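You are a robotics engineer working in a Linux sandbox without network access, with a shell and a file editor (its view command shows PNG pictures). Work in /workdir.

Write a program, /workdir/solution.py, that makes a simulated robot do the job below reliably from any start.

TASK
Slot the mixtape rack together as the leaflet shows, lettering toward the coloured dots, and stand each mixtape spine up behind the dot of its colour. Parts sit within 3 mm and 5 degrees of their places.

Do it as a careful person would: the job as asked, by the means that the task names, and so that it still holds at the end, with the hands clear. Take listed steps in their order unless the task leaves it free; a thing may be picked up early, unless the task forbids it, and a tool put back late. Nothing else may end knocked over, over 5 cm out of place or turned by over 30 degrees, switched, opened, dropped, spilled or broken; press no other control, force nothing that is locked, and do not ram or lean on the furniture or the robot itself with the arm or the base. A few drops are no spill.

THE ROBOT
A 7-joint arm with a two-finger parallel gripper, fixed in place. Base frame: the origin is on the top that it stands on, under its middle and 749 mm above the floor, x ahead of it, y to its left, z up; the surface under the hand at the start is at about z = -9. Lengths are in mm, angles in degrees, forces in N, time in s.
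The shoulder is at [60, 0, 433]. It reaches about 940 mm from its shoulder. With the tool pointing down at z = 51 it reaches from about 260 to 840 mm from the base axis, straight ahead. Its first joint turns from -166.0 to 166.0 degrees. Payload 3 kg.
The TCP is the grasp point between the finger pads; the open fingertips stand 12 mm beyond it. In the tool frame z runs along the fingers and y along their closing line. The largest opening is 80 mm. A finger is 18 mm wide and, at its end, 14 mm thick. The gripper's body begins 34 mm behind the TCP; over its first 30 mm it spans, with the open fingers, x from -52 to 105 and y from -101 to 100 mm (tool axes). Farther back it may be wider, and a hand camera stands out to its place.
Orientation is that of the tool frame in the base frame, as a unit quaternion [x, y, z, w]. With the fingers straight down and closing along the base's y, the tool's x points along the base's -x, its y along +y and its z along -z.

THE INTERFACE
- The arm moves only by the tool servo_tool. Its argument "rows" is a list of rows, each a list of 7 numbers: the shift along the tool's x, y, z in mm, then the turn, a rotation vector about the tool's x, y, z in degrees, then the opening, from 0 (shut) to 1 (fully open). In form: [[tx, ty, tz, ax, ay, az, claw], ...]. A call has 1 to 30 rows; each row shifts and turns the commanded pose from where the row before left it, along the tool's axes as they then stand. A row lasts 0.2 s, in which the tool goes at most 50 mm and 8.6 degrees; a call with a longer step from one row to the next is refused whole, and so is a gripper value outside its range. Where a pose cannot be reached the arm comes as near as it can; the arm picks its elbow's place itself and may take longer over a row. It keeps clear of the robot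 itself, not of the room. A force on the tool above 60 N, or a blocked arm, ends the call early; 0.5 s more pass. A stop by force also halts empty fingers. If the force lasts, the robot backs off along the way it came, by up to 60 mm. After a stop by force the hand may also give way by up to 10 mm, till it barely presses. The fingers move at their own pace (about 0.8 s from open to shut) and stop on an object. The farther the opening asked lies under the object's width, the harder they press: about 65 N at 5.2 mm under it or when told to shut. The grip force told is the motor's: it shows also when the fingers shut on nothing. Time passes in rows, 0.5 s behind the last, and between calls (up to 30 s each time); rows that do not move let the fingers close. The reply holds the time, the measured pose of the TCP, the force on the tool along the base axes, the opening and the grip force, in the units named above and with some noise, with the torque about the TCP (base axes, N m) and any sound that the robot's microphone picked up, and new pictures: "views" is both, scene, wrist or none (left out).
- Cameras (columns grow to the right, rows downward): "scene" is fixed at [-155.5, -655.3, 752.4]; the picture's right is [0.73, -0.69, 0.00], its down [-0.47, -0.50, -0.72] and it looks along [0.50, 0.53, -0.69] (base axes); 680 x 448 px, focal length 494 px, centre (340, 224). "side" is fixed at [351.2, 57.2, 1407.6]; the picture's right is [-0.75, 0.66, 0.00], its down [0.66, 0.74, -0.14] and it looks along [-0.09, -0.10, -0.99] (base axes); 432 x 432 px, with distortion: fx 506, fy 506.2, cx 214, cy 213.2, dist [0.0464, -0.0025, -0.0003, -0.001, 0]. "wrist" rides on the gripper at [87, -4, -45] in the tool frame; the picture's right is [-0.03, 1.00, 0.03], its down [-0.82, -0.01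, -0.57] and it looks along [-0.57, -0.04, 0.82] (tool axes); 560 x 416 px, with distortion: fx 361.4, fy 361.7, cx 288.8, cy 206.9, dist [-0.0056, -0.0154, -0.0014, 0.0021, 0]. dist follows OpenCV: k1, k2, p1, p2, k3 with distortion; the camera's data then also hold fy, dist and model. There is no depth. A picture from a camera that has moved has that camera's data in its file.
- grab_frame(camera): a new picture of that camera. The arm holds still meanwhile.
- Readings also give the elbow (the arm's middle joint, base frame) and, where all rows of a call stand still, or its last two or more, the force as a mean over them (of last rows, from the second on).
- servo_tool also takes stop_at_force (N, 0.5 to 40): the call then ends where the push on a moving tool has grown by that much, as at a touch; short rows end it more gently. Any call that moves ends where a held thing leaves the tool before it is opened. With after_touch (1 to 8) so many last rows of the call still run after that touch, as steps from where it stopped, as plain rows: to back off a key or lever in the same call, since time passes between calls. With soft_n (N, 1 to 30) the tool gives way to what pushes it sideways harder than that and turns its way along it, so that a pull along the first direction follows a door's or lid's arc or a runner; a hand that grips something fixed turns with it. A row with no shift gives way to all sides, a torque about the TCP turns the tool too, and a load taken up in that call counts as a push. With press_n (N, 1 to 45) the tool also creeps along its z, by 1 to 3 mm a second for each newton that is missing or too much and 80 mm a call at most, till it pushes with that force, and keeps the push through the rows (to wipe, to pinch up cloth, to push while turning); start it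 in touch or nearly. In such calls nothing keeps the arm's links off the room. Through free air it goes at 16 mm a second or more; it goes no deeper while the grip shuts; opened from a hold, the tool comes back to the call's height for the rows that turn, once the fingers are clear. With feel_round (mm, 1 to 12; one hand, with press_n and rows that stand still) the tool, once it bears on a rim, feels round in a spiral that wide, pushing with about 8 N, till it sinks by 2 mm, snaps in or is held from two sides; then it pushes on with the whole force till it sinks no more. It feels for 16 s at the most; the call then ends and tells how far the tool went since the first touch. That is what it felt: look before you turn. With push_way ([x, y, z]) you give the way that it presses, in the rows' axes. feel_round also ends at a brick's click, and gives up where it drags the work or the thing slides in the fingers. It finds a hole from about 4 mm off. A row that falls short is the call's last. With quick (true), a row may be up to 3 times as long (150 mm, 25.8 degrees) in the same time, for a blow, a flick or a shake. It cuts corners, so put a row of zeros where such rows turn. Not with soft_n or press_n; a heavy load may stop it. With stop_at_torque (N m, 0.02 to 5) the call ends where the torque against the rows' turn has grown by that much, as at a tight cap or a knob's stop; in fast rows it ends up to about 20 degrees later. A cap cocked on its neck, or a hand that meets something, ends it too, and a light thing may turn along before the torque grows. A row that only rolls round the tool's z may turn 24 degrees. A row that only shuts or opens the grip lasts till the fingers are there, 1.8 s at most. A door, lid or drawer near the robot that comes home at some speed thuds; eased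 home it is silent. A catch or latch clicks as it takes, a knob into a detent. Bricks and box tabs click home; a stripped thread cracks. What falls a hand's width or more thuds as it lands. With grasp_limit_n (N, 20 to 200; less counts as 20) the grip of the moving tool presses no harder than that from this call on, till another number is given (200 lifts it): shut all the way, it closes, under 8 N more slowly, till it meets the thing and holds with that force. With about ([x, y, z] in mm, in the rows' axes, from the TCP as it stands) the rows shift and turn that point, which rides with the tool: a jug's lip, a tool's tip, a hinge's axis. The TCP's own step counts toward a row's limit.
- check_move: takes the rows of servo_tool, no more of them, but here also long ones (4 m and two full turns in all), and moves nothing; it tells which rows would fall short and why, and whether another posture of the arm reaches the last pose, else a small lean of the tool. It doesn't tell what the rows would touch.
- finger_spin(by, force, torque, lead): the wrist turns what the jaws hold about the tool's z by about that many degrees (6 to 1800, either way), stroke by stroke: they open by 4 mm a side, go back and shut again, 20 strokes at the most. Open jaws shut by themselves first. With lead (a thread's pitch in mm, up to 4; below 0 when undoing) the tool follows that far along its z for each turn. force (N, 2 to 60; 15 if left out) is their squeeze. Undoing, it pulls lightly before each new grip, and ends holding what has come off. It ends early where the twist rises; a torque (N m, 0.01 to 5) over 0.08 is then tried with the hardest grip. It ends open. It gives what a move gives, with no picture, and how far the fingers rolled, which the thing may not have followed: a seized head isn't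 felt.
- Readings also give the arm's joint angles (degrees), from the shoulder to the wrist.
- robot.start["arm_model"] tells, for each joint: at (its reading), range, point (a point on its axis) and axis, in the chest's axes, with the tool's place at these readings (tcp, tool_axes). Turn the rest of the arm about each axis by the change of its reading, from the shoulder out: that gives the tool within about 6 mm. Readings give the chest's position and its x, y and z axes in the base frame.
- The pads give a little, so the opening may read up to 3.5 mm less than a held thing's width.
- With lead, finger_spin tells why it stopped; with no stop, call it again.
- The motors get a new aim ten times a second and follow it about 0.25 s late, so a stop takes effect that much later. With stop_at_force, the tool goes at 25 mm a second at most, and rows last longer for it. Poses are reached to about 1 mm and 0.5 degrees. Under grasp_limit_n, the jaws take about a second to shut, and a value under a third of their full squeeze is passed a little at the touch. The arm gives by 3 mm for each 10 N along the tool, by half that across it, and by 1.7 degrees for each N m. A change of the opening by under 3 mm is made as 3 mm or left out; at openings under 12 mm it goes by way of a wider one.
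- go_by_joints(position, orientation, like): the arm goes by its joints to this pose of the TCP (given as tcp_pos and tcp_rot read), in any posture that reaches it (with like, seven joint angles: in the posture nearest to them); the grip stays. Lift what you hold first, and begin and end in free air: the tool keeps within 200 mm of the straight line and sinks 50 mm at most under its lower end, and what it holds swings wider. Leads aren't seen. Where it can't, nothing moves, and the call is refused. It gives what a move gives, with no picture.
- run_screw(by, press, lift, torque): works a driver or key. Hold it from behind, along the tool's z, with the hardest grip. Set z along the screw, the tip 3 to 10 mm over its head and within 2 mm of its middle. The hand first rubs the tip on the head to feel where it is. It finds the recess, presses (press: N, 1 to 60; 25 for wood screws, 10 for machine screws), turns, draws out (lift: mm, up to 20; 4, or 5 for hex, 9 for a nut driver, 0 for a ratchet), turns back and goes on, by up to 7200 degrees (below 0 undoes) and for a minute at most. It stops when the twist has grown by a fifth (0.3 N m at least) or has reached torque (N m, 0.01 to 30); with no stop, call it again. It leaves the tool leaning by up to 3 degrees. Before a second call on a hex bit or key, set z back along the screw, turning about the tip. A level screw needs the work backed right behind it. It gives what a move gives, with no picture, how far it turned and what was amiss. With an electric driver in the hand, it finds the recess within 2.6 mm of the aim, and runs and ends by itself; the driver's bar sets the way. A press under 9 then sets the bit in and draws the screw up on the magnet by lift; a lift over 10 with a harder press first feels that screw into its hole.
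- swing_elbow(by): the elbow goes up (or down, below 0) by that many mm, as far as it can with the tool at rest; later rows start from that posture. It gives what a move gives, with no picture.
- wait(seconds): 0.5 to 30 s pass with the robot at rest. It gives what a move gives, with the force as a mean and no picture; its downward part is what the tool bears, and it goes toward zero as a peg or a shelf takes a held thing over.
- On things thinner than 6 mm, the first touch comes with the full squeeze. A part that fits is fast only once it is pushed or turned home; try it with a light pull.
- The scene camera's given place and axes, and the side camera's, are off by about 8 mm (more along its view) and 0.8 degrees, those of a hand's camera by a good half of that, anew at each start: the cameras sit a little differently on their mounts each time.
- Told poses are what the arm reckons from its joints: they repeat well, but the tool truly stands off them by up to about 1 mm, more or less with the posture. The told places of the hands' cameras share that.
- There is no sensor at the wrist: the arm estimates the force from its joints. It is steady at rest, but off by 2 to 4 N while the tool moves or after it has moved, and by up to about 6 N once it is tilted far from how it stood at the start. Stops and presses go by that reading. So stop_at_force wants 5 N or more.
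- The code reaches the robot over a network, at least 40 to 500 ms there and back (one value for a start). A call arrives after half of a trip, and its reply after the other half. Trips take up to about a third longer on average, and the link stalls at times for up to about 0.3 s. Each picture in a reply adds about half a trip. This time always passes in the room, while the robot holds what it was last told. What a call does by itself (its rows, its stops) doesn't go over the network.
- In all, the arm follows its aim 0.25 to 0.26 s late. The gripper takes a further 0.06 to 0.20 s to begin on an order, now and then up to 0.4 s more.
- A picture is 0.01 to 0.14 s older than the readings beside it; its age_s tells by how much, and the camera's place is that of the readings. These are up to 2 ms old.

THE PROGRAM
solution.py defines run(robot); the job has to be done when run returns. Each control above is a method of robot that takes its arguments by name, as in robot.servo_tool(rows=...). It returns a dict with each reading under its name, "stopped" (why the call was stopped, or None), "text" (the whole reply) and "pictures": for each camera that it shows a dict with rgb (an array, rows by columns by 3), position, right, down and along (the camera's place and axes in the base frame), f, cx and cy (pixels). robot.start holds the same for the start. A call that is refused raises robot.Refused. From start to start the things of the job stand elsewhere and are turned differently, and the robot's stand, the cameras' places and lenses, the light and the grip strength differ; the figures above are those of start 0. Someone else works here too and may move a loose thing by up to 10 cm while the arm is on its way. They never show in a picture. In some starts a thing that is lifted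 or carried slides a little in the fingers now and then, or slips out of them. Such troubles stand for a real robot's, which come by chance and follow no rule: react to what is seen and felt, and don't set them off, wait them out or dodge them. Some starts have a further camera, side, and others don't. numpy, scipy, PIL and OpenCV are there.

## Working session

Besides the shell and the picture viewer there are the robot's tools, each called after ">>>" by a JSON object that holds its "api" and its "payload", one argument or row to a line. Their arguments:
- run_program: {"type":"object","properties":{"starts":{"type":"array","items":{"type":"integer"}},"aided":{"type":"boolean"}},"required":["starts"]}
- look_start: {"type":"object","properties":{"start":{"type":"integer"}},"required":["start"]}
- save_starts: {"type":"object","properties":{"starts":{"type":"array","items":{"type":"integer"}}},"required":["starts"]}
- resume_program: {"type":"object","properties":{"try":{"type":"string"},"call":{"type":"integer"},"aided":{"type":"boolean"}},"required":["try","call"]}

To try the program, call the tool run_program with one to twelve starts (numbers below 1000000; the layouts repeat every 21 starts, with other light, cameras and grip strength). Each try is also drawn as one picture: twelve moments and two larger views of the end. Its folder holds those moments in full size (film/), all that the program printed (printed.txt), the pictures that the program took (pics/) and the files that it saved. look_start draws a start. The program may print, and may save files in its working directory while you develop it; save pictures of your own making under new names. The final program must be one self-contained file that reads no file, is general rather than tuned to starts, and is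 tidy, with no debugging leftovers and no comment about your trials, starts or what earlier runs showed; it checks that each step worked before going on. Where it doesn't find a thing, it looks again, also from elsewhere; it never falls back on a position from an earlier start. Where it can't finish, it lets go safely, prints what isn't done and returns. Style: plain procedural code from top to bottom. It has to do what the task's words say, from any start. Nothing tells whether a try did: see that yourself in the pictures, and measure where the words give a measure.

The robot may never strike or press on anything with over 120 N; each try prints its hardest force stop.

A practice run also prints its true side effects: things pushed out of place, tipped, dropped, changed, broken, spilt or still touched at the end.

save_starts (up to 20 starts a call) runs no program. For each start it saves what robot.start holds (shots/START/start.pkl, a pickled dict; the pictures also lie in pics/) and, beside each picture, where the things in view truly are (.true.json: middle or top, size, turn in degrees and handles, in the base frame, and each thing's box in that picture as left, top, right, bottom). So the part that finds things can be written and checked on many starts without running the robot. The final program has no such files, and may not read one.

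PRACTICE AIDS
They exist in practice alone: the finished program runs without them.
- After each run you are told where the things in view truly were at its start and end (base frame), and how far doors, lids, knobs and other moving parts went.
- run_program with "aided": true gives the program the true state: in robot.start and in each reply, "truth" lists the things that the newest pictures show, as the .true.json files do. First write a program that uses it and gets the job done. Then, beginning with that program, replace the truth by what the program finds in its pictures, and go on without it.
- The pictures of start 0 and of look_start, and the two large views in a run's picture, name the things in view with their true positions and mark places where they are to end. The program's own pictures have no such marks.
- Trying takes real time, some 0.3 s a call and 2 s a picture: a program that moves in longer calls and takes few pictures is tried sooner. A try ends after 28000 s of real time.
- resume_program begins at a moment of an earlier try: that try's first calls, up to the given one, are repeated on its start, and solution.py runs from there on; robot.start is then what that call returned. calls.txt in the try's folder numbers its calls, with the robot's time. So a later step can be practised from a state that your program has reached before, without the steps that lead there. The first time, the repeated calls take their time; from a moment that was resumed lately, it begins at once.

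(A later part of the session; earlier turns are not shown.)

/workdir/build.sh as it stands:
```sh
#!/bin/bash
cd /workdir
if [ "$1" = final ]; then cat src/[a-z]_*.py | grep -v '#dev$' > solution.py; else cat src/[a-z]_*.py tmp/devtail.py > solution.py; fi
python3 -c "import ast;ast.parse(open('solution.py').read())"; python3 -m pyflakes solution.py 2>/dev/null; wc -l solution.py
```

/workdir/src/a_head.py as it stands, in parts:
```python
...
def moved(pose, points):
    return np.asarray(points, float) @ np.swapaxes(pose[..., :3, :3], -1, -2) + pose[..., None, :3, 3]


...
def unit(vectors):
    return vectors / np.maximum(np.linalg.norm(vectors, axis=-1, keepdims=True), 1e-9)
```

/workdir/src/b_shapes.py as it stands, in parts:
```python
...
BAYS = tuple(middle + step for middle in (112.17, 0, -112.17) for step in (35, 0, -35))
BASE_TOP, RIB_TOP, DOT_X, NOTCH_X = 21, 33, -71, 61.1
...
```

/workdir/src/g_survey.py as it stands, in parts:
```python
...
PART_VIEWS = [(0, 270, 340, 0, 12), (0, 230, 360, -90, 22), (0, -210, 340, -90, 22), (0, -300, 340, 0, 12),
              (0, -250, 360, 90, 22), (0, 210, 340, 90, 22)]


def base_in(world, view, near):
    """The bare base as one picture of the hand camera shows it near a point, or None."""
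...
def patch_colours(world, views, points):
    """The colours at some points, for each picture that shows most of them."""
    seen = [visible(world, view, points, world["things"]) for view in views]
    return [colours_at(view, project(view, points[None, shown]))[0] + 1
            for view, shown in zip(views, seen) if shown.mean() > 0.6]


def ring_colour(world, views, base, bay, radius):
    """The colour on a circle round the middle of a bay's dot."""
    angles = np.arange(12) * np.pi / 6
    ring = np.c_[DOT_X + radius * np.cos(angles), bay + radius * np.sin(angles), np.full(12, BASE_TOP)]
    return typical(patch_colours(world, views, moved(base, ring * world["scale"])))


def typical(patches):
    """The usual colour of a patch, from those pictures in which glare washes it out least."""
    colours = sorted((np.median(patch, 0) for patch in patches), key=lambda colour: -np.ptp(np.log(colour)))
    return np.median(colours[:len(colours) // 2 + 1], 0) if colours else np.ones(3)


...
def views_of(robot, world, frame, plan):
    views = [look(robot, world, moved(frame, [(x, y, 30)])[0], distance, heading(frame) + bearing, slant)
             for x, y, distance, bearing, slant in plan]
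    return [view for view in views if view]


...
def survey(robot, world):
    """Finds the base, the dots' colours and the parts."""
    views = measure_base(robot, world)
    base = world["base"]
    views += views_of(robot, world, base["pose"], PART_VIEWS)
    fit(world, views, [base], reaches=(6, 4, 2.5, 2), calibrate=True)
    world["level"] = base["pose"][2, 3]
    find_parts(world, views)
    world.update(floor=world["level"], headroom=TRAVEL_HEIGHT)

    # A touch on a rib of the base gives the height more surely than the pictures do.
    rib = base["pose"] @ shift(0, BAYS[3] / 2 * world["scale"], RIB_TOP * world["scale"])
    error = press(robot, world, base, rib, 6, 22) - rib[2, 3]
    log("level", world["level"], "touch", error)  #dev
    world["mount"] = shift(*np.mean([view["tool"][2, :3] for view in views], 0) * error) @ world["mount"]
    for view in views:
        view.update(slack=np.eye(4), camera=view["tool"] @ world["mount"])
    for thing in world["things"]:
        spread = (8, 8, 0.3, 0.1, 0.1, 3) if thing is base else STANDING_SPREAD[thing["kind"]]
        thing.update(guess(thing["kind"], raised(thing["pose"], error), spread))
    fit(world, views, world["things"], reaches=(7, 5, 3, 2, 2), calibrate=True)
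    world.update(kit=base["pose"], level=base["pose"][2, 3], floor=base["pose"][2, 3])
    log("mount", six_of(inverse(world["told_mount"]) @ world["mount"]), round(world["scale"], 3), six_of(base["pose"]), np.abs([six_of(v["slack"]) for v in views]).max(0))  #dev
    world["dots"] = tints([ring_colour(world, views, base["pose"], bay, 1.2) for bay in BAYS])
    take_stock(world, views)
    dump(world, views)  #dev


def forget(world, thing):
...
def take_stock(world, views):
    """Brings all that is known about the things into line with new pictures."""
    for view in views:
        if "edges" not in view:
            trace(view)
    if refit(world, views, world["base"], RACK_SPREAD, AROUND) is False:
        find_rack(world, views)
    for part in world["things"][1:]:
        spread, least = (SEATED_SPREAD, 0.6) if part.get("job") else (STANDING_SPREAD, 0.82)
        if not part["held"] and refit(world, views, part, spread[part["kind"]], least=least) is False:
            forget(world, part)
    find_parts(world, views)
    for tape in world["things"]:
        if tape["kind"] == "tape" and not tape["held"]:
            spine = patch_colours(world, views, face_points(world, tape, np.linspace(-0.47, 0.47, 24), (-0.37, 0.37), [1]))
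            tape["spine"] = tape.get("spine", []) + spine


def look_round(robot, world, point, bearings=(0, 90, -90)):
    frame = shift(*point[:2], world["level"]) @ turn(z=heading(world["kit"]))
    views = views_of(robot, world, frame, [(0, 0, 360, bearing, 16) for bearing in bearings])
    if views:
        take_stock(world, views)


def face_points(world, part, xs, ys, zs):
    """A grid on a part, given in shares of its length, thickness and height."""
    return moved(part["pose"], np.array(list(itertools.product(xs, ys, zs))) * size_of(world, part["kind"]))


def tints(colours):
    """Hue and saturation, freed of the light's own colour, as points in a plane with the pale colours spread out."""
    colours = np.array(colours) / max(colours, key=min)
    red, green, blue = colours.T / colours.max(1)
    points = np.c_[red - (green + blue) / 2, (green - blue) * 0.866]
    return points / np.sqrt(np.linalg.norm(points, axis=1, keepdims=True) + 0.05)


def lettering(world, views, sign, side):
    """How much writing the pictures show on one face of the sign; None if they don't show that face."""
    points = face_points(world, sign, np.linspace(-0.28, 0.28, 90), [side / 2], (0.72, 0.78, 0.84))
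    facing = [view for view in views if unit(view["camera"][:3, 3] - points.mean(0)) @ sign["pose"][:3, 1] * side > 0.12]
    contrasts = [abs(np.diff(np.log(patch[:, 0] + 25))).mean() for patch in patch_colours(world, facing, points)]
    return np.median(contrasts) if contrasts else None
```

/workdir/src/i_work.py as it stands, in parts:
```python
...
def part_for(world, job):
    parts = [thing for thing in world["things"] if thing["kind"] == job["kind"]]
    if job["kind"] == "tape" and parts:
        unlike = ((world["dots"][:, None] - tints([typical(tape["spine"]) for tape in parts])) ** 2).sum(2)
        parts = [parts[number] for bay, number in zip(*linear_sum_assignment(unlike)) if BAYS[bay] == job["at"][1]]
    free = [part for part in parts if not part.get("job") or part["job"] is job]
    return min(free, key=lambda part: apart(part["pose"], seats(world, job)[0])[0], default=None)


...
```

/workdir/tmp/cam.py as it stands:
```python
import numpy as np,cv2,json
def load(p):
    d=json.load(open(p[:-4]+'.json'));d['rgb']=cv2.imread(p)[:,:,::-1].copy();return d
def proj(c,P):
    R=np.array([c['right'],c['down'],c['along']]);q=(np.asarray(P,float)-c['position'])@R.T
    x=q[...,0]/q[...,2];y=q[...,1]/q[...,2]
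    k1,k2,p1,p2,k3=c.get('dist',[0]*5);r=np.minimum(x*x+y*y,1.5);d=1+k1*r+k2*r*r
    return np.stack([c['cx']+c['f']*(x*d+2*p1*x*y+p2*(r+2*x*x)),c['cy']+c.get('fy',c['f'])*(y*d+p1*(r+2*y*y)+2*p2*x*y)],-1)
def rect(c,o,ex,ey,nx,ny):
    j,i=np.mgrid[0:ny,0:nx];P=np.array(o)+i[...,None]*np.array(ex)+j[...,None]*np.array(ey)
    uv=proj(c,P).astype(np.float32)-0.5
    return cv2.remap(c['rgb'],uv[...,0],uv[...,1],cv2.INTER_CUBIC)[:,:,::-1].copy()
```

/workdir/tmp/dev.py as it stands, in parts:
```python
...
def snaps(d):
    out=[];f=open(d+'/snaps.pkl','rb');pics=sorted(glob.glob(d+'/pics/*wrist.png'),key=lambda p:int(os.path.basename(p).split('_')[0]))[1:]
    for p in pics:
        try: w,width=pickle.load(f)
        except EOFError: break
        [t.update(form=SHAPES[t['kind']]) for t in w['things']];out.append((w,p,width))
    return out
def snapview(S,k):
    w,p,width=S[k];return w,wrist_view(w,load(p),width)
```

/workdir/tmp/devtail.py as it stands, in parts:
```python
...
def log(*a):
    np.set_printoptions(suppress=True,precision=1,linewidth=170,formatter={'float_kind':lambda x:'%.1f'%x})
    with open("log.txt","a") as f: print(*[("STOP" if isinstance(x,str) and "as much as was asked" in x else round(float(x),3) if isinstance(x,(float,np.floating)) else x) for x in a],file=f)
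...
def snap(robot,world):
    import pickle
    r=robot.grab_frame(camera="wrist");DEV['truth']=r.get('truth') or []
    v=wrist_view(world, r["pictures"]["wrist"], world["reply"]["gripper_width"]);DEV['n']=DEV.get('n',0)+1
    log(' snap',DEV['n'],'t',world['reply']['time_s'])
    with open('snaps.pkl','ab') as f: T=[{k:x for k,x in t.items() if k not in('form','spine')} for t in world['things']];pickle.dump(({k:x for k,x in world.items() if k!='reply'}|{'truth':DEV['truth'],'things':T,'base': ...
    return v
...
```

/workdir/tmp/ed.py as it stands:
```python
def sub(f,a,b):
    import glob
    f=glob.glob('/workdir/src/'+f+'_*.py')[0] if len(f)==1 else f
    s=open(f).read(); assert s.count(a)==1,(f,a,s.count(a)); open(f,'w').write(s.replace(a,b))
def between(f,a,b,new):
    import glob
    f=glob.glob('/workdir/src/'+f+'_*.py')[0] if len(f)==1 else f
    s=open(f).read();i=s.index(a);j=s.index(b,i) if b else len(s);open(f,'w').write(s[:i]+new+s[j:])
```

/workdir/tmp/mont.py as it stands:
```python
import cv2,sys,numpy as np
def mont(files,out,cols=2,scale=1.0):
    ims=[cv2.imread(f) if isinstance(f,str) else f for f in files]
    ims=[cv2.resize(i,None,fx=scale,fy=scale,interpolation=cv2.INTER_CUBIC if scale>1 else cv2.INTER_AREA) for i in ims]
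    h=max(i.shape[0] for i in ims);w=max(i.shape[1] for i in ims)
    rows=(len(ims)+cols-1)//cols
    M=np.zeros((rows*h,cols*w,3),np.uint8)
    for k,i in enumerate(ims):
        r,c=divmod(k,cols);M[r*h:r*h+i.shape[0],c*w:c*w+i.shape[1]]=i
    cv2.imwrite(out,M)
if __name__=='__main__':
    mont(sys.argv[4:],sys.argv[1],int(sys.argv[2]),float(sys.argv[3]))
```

View /workdir/runs/021_start4/film.png

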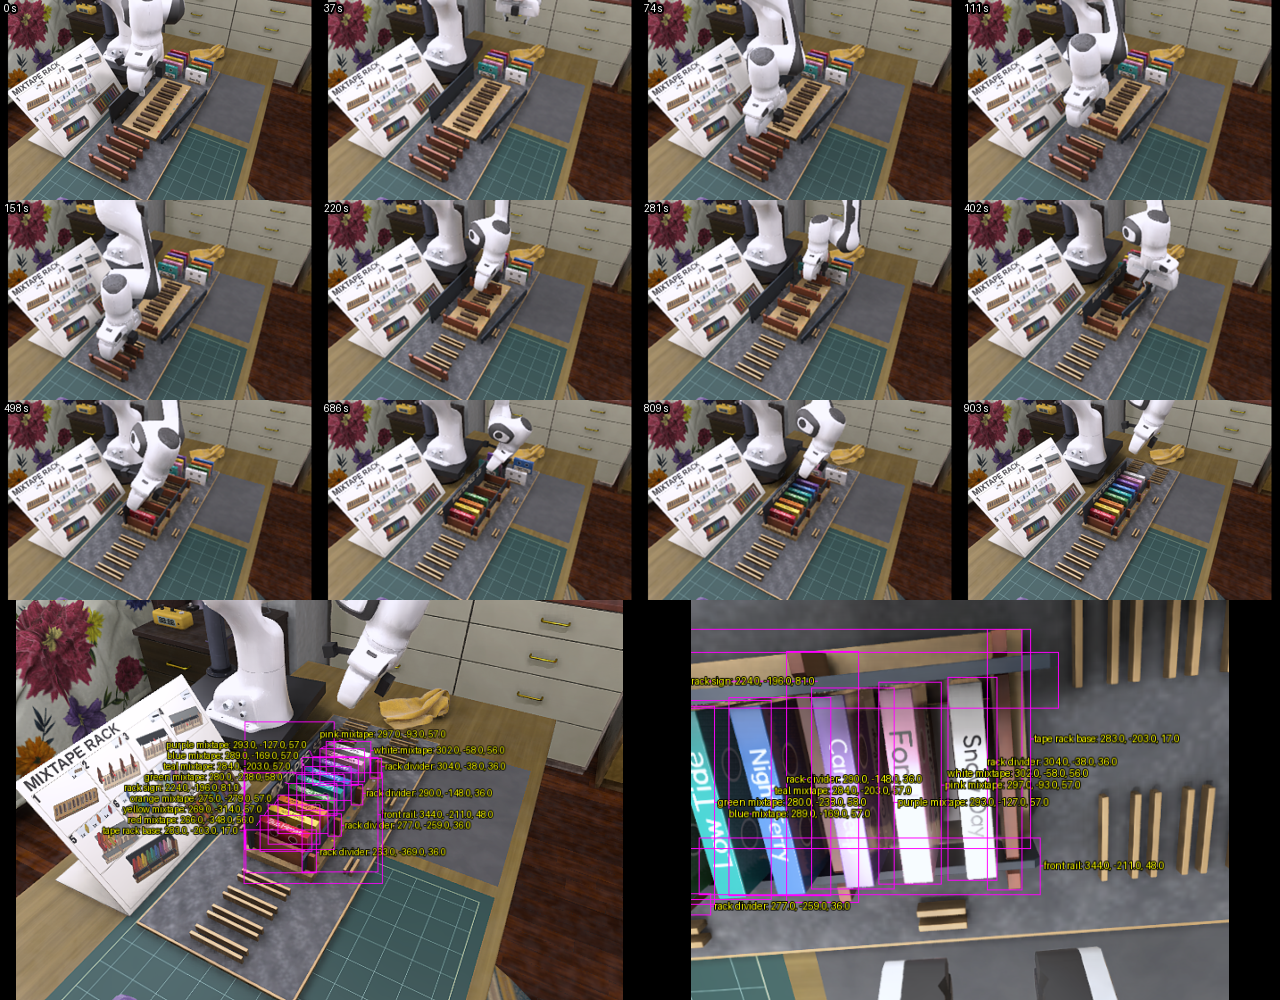

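```bash
cd /workdir; grep -e '!!' -e TROUBLE -e END -e UNKNOWN runs/021_start4/log.txt; grep -v -e cand -e base_in runs/021_start9/log.txt | awk '/take rail/{f=1} f' | cut -c1-200 | grep -v "refit \(divider\|tape\)" | head -40; tail -1 runs/021_start9/log.txt
```

```text
  !! 123.5 {'stopped in row 8': 'the held thing left the tool; the commanded pose is now the measured one'} [257.2, -482.8, 107.5]
TROUBLE divider 2 the fingers don't hold it [257.2 -482.8 107.5 10.8 179.7 -0.4]
  !! 651.1 {'stopped in row 10': 'the held thing left the tool; the commanded pose is now the measured one'} [265.8, 34.8, 129.2]
TROUBLE the mixtape for dot 5 the fingers don't hold it [265.8 34.8 129.2 -9.8 -149.5 -2.3]
END real 1057 cpu 90
take rail [-15.0 0.0 29.9 179.3 -0.0 15.7] 0 1 8 4.1
 snap 34 t 366.8
  refit rail  [0.0 -0.1 -0.1 0.0 0.0 -0.0] 1.0 9
  width 6.1 6.0 [1.4, 0.6, 2.1]
  lifted [1.1, -0.8, -2.5] 6.1 None
  !! 384.9 {'heard': 'thud'} [279.8, -215.1, 182.5]
  other posture [-45.3 -1.3 0.8 166.3 12.5 24.3 21.6] [-71.1 -1.0 29.5 165.0 15.0 25.0 22.0]
TROUBLE the front rail the arm was stopped on its way (the held thing left the tool; the commanded pose is now the measured one) [279.8 -215.1 182.5 -108.0 -133.3 -8.8]
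 snap 35 t 390.8
 snap 36 t 395.2
 snap 37 t 401.1
  refit base  [0.3 -0.1 0.0 -0.0 0.1 -0.0] 0.93 1532
  refit sign  [0.1 0.1 -0.3 -0.1 0.1 0.0] 1.0 143
UNKNOWN yellow mixtape [492.0, -472.0, 39.0] -168.0 0 [5.0, 74.0]
 snap 38 t 406.4
 snap 39 t 411.2
  refit rail  [0.6 -0.3 -0.0 -0.3 -0.0 -0.0] 0.96 120
TROUBLE the front rail no grip reaches both the part and its place [283.4 -199.9 319.9 23.3 -149.9 4.7]
 snap 40 t 417.1
 snap 41 t 421.6
 snap 42 t 427.4
  refit base  [0.0 0.1 0.1 0.0 0.0 0.0] 0.96 1480
  refit sign  [-0.2 0.0 -0.0 0.0 0.0 -0.0] 0.98 147
  refit rail  [-0.2 -0.1 0.1 -0.3 0.0 0.0] 0.91 213
UNKNOWN yellow mixtape [492.0, -472.0, 39.0] -168.0 0 [5.0, 74.0]
 snap 43 t 432.5
 snap 44 t 437.3
  refit rail  [-0.0 0.1 -0.1 0.1 -0.0 0.0] 0.93 123
TROUBLE the front rail no grip reaches both the part and its place [283.8 -199.7 319.5 23.2 -150.0 5.0]
END real 481 cpu 48
END real 481 cpu 48
```

```bash
cd /workdir; cat > tmp/t6.py <<'EOF'
exec(open('tmp/dev.py').read())
S=snaps('runs/021_start4');S9=snaps('runs/021_start9')
ims=[cv2.imread(S[k][1]) for k in (1,2)]+[cv2.imread(S9[k][1]) for k in (35,36)]
mont(ims,'tmp/m.png',2,1.3)
EOF
python3 tmp/t6.py
```

```text
(no output)
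```

View /workdir/tmp/m.png

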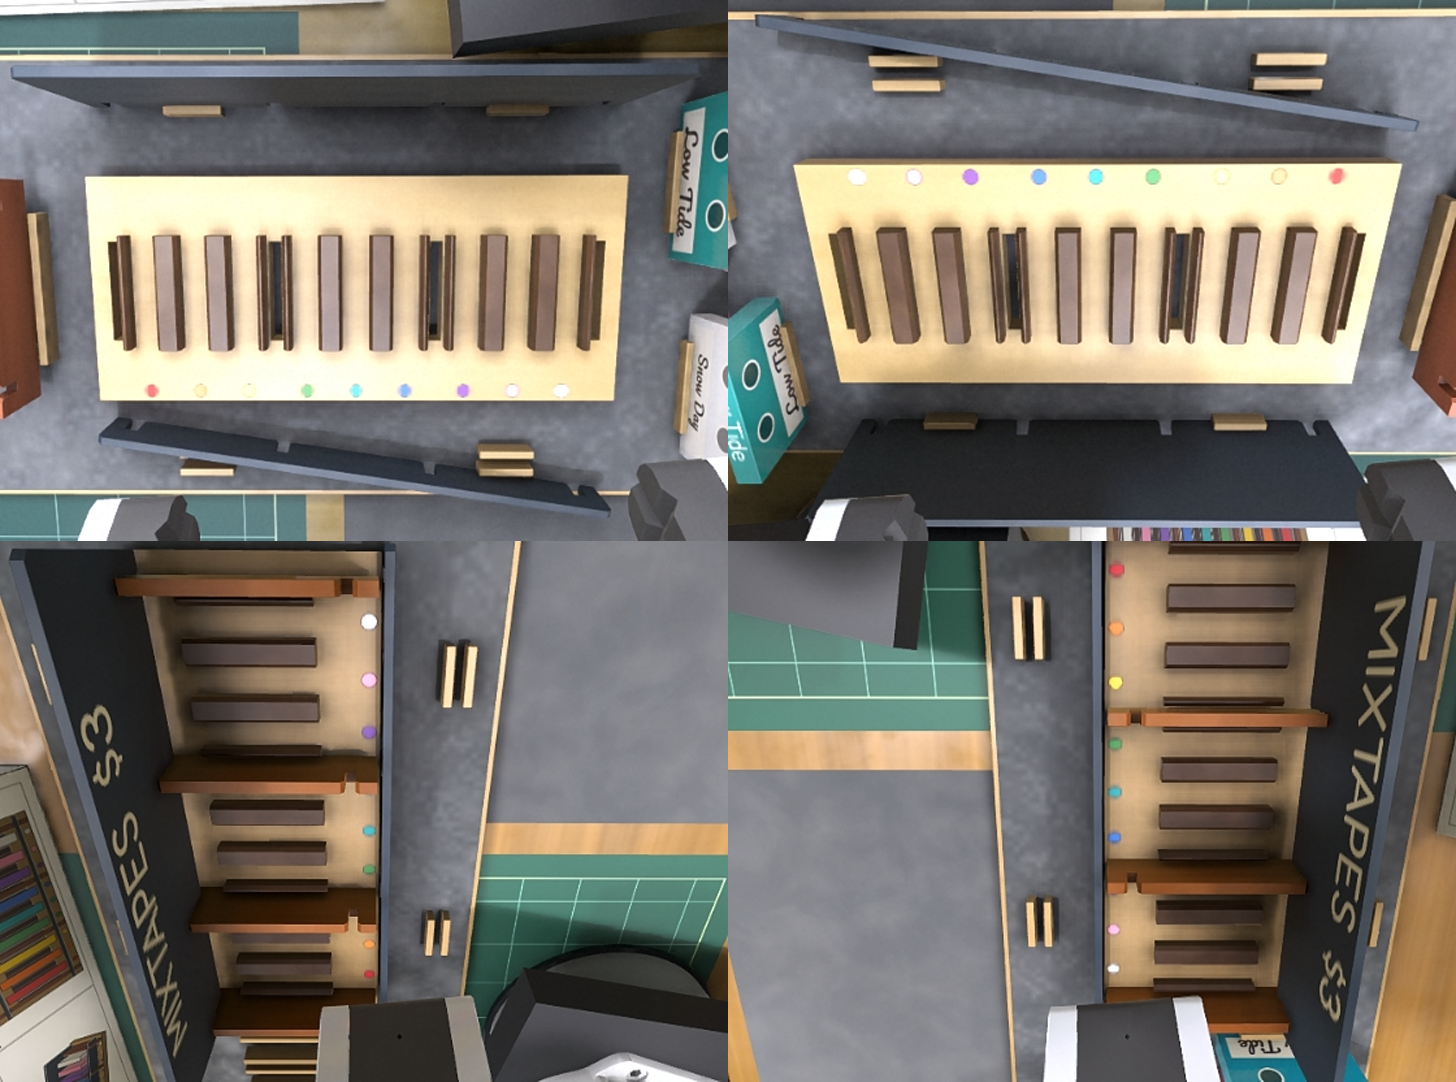

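```bash
cd /workdir; cat > tmp/t6.py <<'EOF'
exec(open('tmp/dev.py').read())
D=pickle.load(open('runs/021_start4/survey.pkl','rb'));w=D['world'];views=D['views']
for v in views: v['image']=v['image'].astype(np.float32)
base=w['base']['pose']
for bay in BAYS[:3]+BAYS[-2:]:
    a=np.arange(12)*np.pi/6
    ring=moved(base,np.c_[DOT_X+1.2*np.cos(a),bay+1.2*np.sin(a),np.full(12,BASE_TOP)]*w['scale'])
    print(bay,[(i,np.median(p[0],0).round().astype(int).tolist(),int(np.degrees(np.arccos(unit(v['camera'][:3,3]-ring[0])[2])))) for i,v in enumerate(views) for p in [patch_colours(w,[v],ring)] if p])
print(w['dots'])
for t in w['things']:
    if t['kind']=='tape':
        n=min(D['truth'],key=lambda x:np.linalg.norm(np.array(x.get('centre',[0,0,0]))[:2]-t['pose'][:2,3]))['name']
        print(n,[np.median(p,0).round().astype(int).tolist() for p in t['spine']])
print(tints([typical(t['spine']) for t in w['things'] if t['kind']=='tape']))
mont([v['image'][:,:,::-1].astype(np.uint8) for v in views],'tmp/m.png',3,0.9)
EOF
python3 tmp/t6.py
```

```text
147.17000000000002 [(0, [248, 134, 131], 29), (1, [250, 134, 135], 27), (2, [253, 134, 133], 27), (3, [255, 109, 109], 19), (4, [248, 115, 107], 34), (8, [255, 136, 137], 16)]
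112.17 [(0, [255, 234, 185], 27), (1, [256, 247, 193], 24), (2, [256, 250, 196], 23), (3, [256, 220, 155], 24), (4, [256, 239, 162], 37), (8, [256, 249, 191], 13)]
77.17 [(0, [255, 255, 216], 26), (1, [256, 256, 227], 21), (2, [256, 256, 235], 19), (3, [256, 256, 193], 29), (4, [255, 255, 194], 41), (8, [256, 256, 227], 12)]
-112.17 [(0, [256, 246, 254], 27), (1, [256, 255, 256], 24), (2, [256, 255, 256], 22), (5, [255, 255, 256], 19), (6, [256, 249, 256], 40), (7, [256, 256, 255], 48)]
-147.17000000000002 [(0, [256, 256, 255], 29), (1, [256, 256, 256], 27), (2, [256, 256, 255], 26), (5, [256, 256, 256], 18), (6, [256, 256, 255], 36), (7, [255, 255, 254], 45)]
[[ 0.68  0.02]
 [ 0.34  0.36]
 [ 0.2   0.34]
 [-0.35  0.38]
 [-0.66 -0.02]
 [-0.46 -0.31]
 [ 0.04 -0.56]
 [ 0.03 -0.06]
 [ 0.    0.  ]]
white mixtape [[253, 256, 256], [256, 255, 255], [254, 256, 256], [256, 256, 256]]
teal mixtape [[73, 189, 191], [66, 177, 178], [89, 193, 197], [172, 251, 252]]
blue mixtape [[77, 139, 226], [255, 256, 256]]
orange mixtape [[250, 164, 104], [256, 255, 253]]
yellow mixtape [[228, 190, 62], [255, 245, 133], [256, 256, 197]]
pink mixtape [[224, 154, 191], [252, 225, 255], [256, 254, 256]]
green mixtape [[108, 179, 116], [113, 177, 120], [168, 226, 178]]
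red mixtape [[183, 57, 73], [255, 116, 140]]
purple mixtape [[126, 87, 180], [138, 99, 192], [208, 173, 256]]
[[ 0.    0.  ]
 [-0.75 -0.02]
 [-0.38 -0.28]
 [ 0.43  0.19]
 [ 0.45  0.55]
 [ 0.29 -0.25]
 [-0.33  0.46]
 [ 0.72 -0.1 ]
 [-0.05 -0.62]]
```

View /workdir/tmp/m.png

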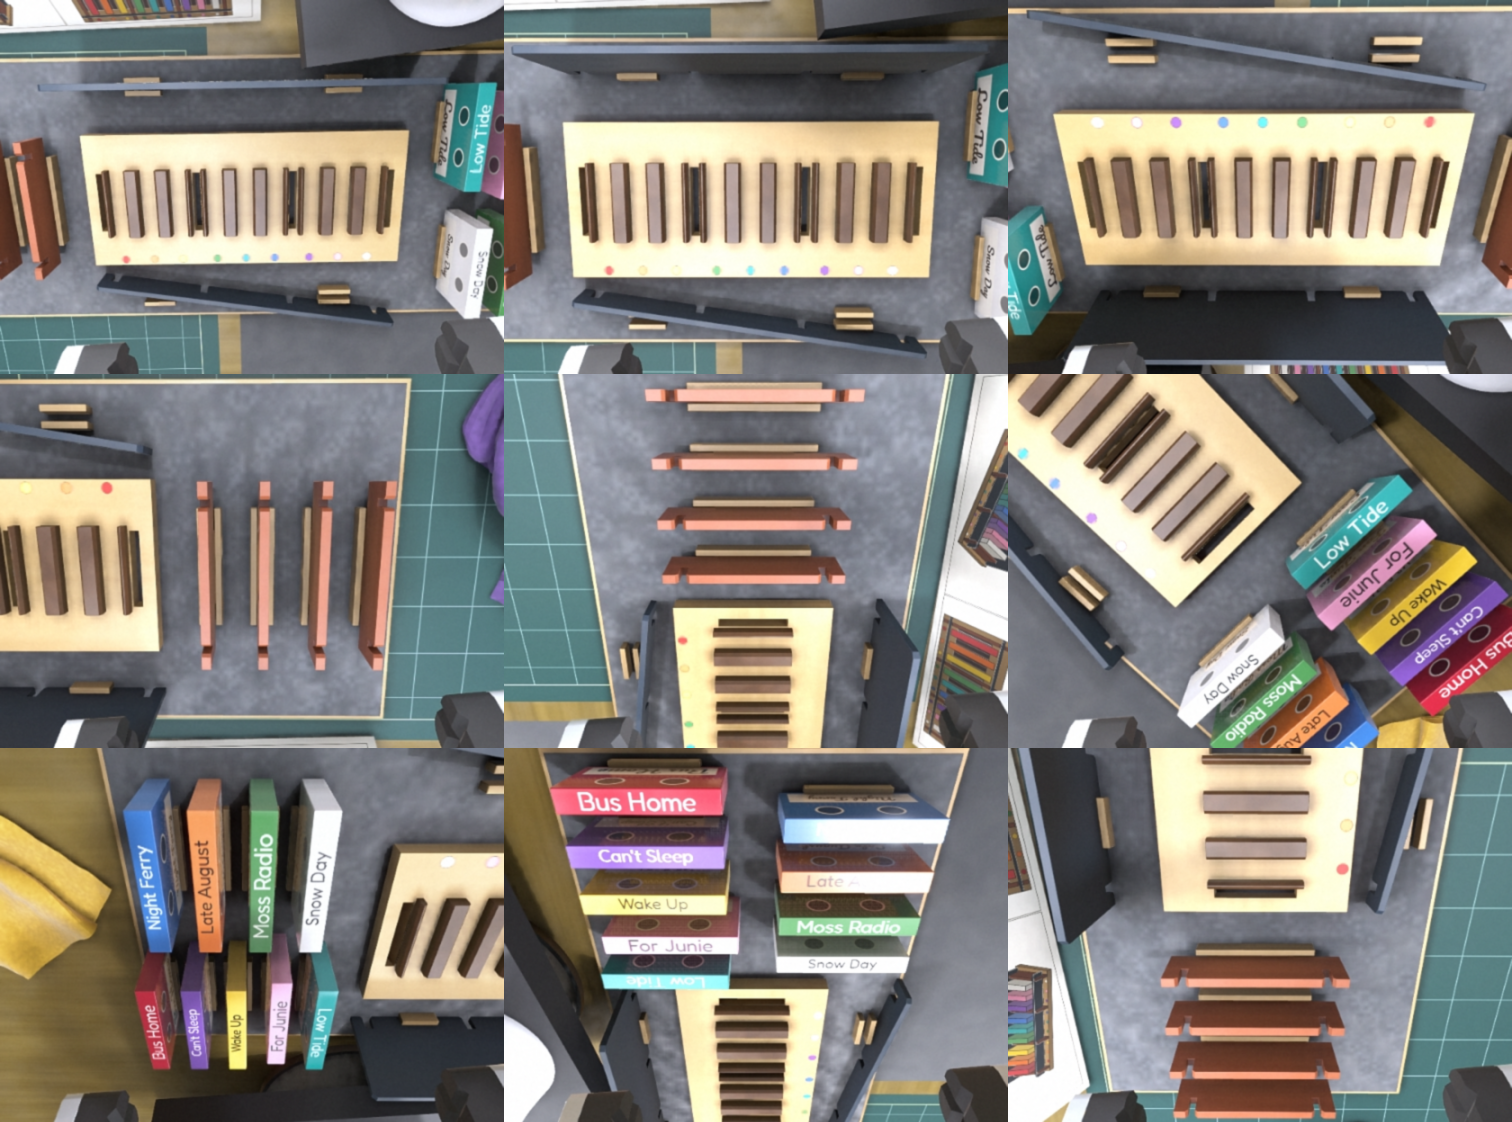

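```bash
cd /workdir; cat > tmp/t6.py <<'EOF'
exec(open('tmp/dev.py').read())
S=snaps('runs/021_start4')
V=[snapview(S,k) for k in range(9,50)]
for bay in BAYS[1:3]+BAYS[-2:]:
    print(bay)
    for i,(w,v) in enumerate(V):
        a=np.arange(12)*np.pi/6
        ring=moved(w['base']['pose'],np.c_[DOT_X+1.2*np.cos(a),bay+1.2*np.sin(a),np.full(12,BASE_TOP)]*w['scale'])
        p=patch_colours(w,[v],ring)
        if p: print('  ',i+10,np.median(p[0],0).round().astype(int).tolist(),int(np.degrees(np.arccos(unit(v['camera'][:3,3]-ring[0])[2]))),int(np.linalg.norm(v['camera'][:3,3]-ring[0])),int(v['image'].mean()),end=';')
    print()
EOF
python3 tmp/t6.py
```

```text
112.17
   11 [250, 203, 142] 40 264 117;   12 [256, 192, 116] 55 211 122;   13 [256, 210, 143] 48 230 124;   15 [256, 243, 167] 26 390 137;   17 [255, 213, 142] 38 447 125;   19 [255, 233, 173] 40 266 134;   20 [256, 239, 165] 54 211 138;   21 [256, 219, 158] 48 231 126;   23 [256, 232, 170] 45 311 129;   35 [256, 223, 169] 35 315 93;   36 [256, 221, 166] 21 382 111;   37 [256, 227, 171] 29 410 114;   41 [255, 190, 110] 35 315 103;   42 [255, 194, 111] 35 315 105;
77.17
   11 [250, 255, 171] 42 274 117;   12 [256, 256, 160] 57 223 122;   13 [256, 256, 176] 50 241 124;   15 [256, 256, 208] 30 406 137;   19 [256, 256, 207] 39 260 134;   20 [256, 256, 199] 53 204 138;   21 [256, 255, 187] 47 225 126;   35 [256, 256, 198] 32 304 93;   36 [256, 256, 197] 16 372 111;   37 [256, 255, 191] 28 403 114;   41 [255, 255, 140] 32 304 103;   42 [256, 256, 145] 32 304 105;
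-112.17
   23 [255, 229, 255] 36 268 129;   24 [256, 236, 255] 49 210 131;   25 [256, 236, 256] 43 231 122;   27 [256, 255, 256] 40 265 125;   28 [256, 249, 256] 54 210 105;   29 [256, 243, 255] 48 231 114;   31 [255, 210, 245] 34 454 128;   33 [256, 221, 254] 48 314 106;   34 [256, 219, 252] 53 295 99;   35 [256, 236, 255] 35 314 93;   36 [255, 229, 255] 17 372 111;   37 [256, 233, 253] 31 419 114;   41 [256, 224, 255] 35 313 103;   42 [256, 225, 256] 35 314 105;
-147.17000000000002
   23 [255, 255, 255] 38 277 129;   24 [255, 255, 255] 51 222 131;   25 [256, 256, 256] 46 242 122;   27 [256, 256, 256] 39 260 125;   28 [255, 255, 255] 53 204 105;   29 [256, 256, 256] 46 225 114;   31 [256, 255, 253] 36 463 128;   33 [256, 255, 253] 52 337 106;   34 [256, 255, 254] 56 320 99;   35 [256, 255, 255] 38 328 93;   36 [256, 256, 256] 21 383 111;   37 [256, 255, 253] 34 430 114;   41 [255, 254, 255] 38 327 103;   42 [256, 256, 256] 38 328 105;
```

```bash
cd /workdir; python3 - <<'EOF'
exec(open('/workdir/tmp/ed.py').read())
sub('g','''(0, 210, 340, 90, 22)]
''','''(0, 210, 340, 90, 22)]
# From close by the bright wood fills the picture, so that the camera doesn't overexpose the dots.
DOT_VIEWS = [(-20, y, 170, 180, 20) for y in (95, -95)]
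''')
sub('g','''    world["dots"] = tints([ring_colour(world, views, base["pose"], bay, 1.2) for bay in BAYS])
    take_stock(world, views)
''','''    take_stock(world, views)
    views += views_of(robot, world, base["pose"], DOT_VIEWS)
    world["dots"] = tints([ring_colour(world, views, base["pose"], bay, 1.2) for bay in BAYS])
''')
sub('g','colours[:len(colours) // 2 + 1]','colours[:len(colours) // 3 + 1]')
between('g','''    colours = np.array(colours) / max(colours, key=min)''','def lettering','''    palest = min(colours, key=lambda colour: np.ptp(np.log(colour)))
    colours = np.array(colours) / (palest if np.ptp(np.log(palest)) < 0.2 else 1)
    red, green, blue = colours.T / colours.max(1)
    points = np.c_[red - (green + blue) / 2, (green - blue) * 0.866]
    return points / (np.linalg.norm(points, axis=1, keepdims=True) + 0.07)


''')
between('g','''            spine = patch_colours(''','def look_round','''            along, rim = np.linspace(-0.47, 0.47, 24), (-0.35, 0.35)
            for patch in ((along, rim, [1]), ([-0.5], rim, 0.6 + along / 2), ([0.5], rim, 0.6 + along / 2)):
                tape["colours"] = tape.get("colours", []) + patch_colours(world, views, face_points(world, tape, *patch))


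''')
sub('i','typical(tape["spine"])','typical(tape["colours"])')
sub('tmp/devtail.py',"('form','spine')","('form','colours')")
EOF
./build.sh
```

```text
1438 solution.py
```

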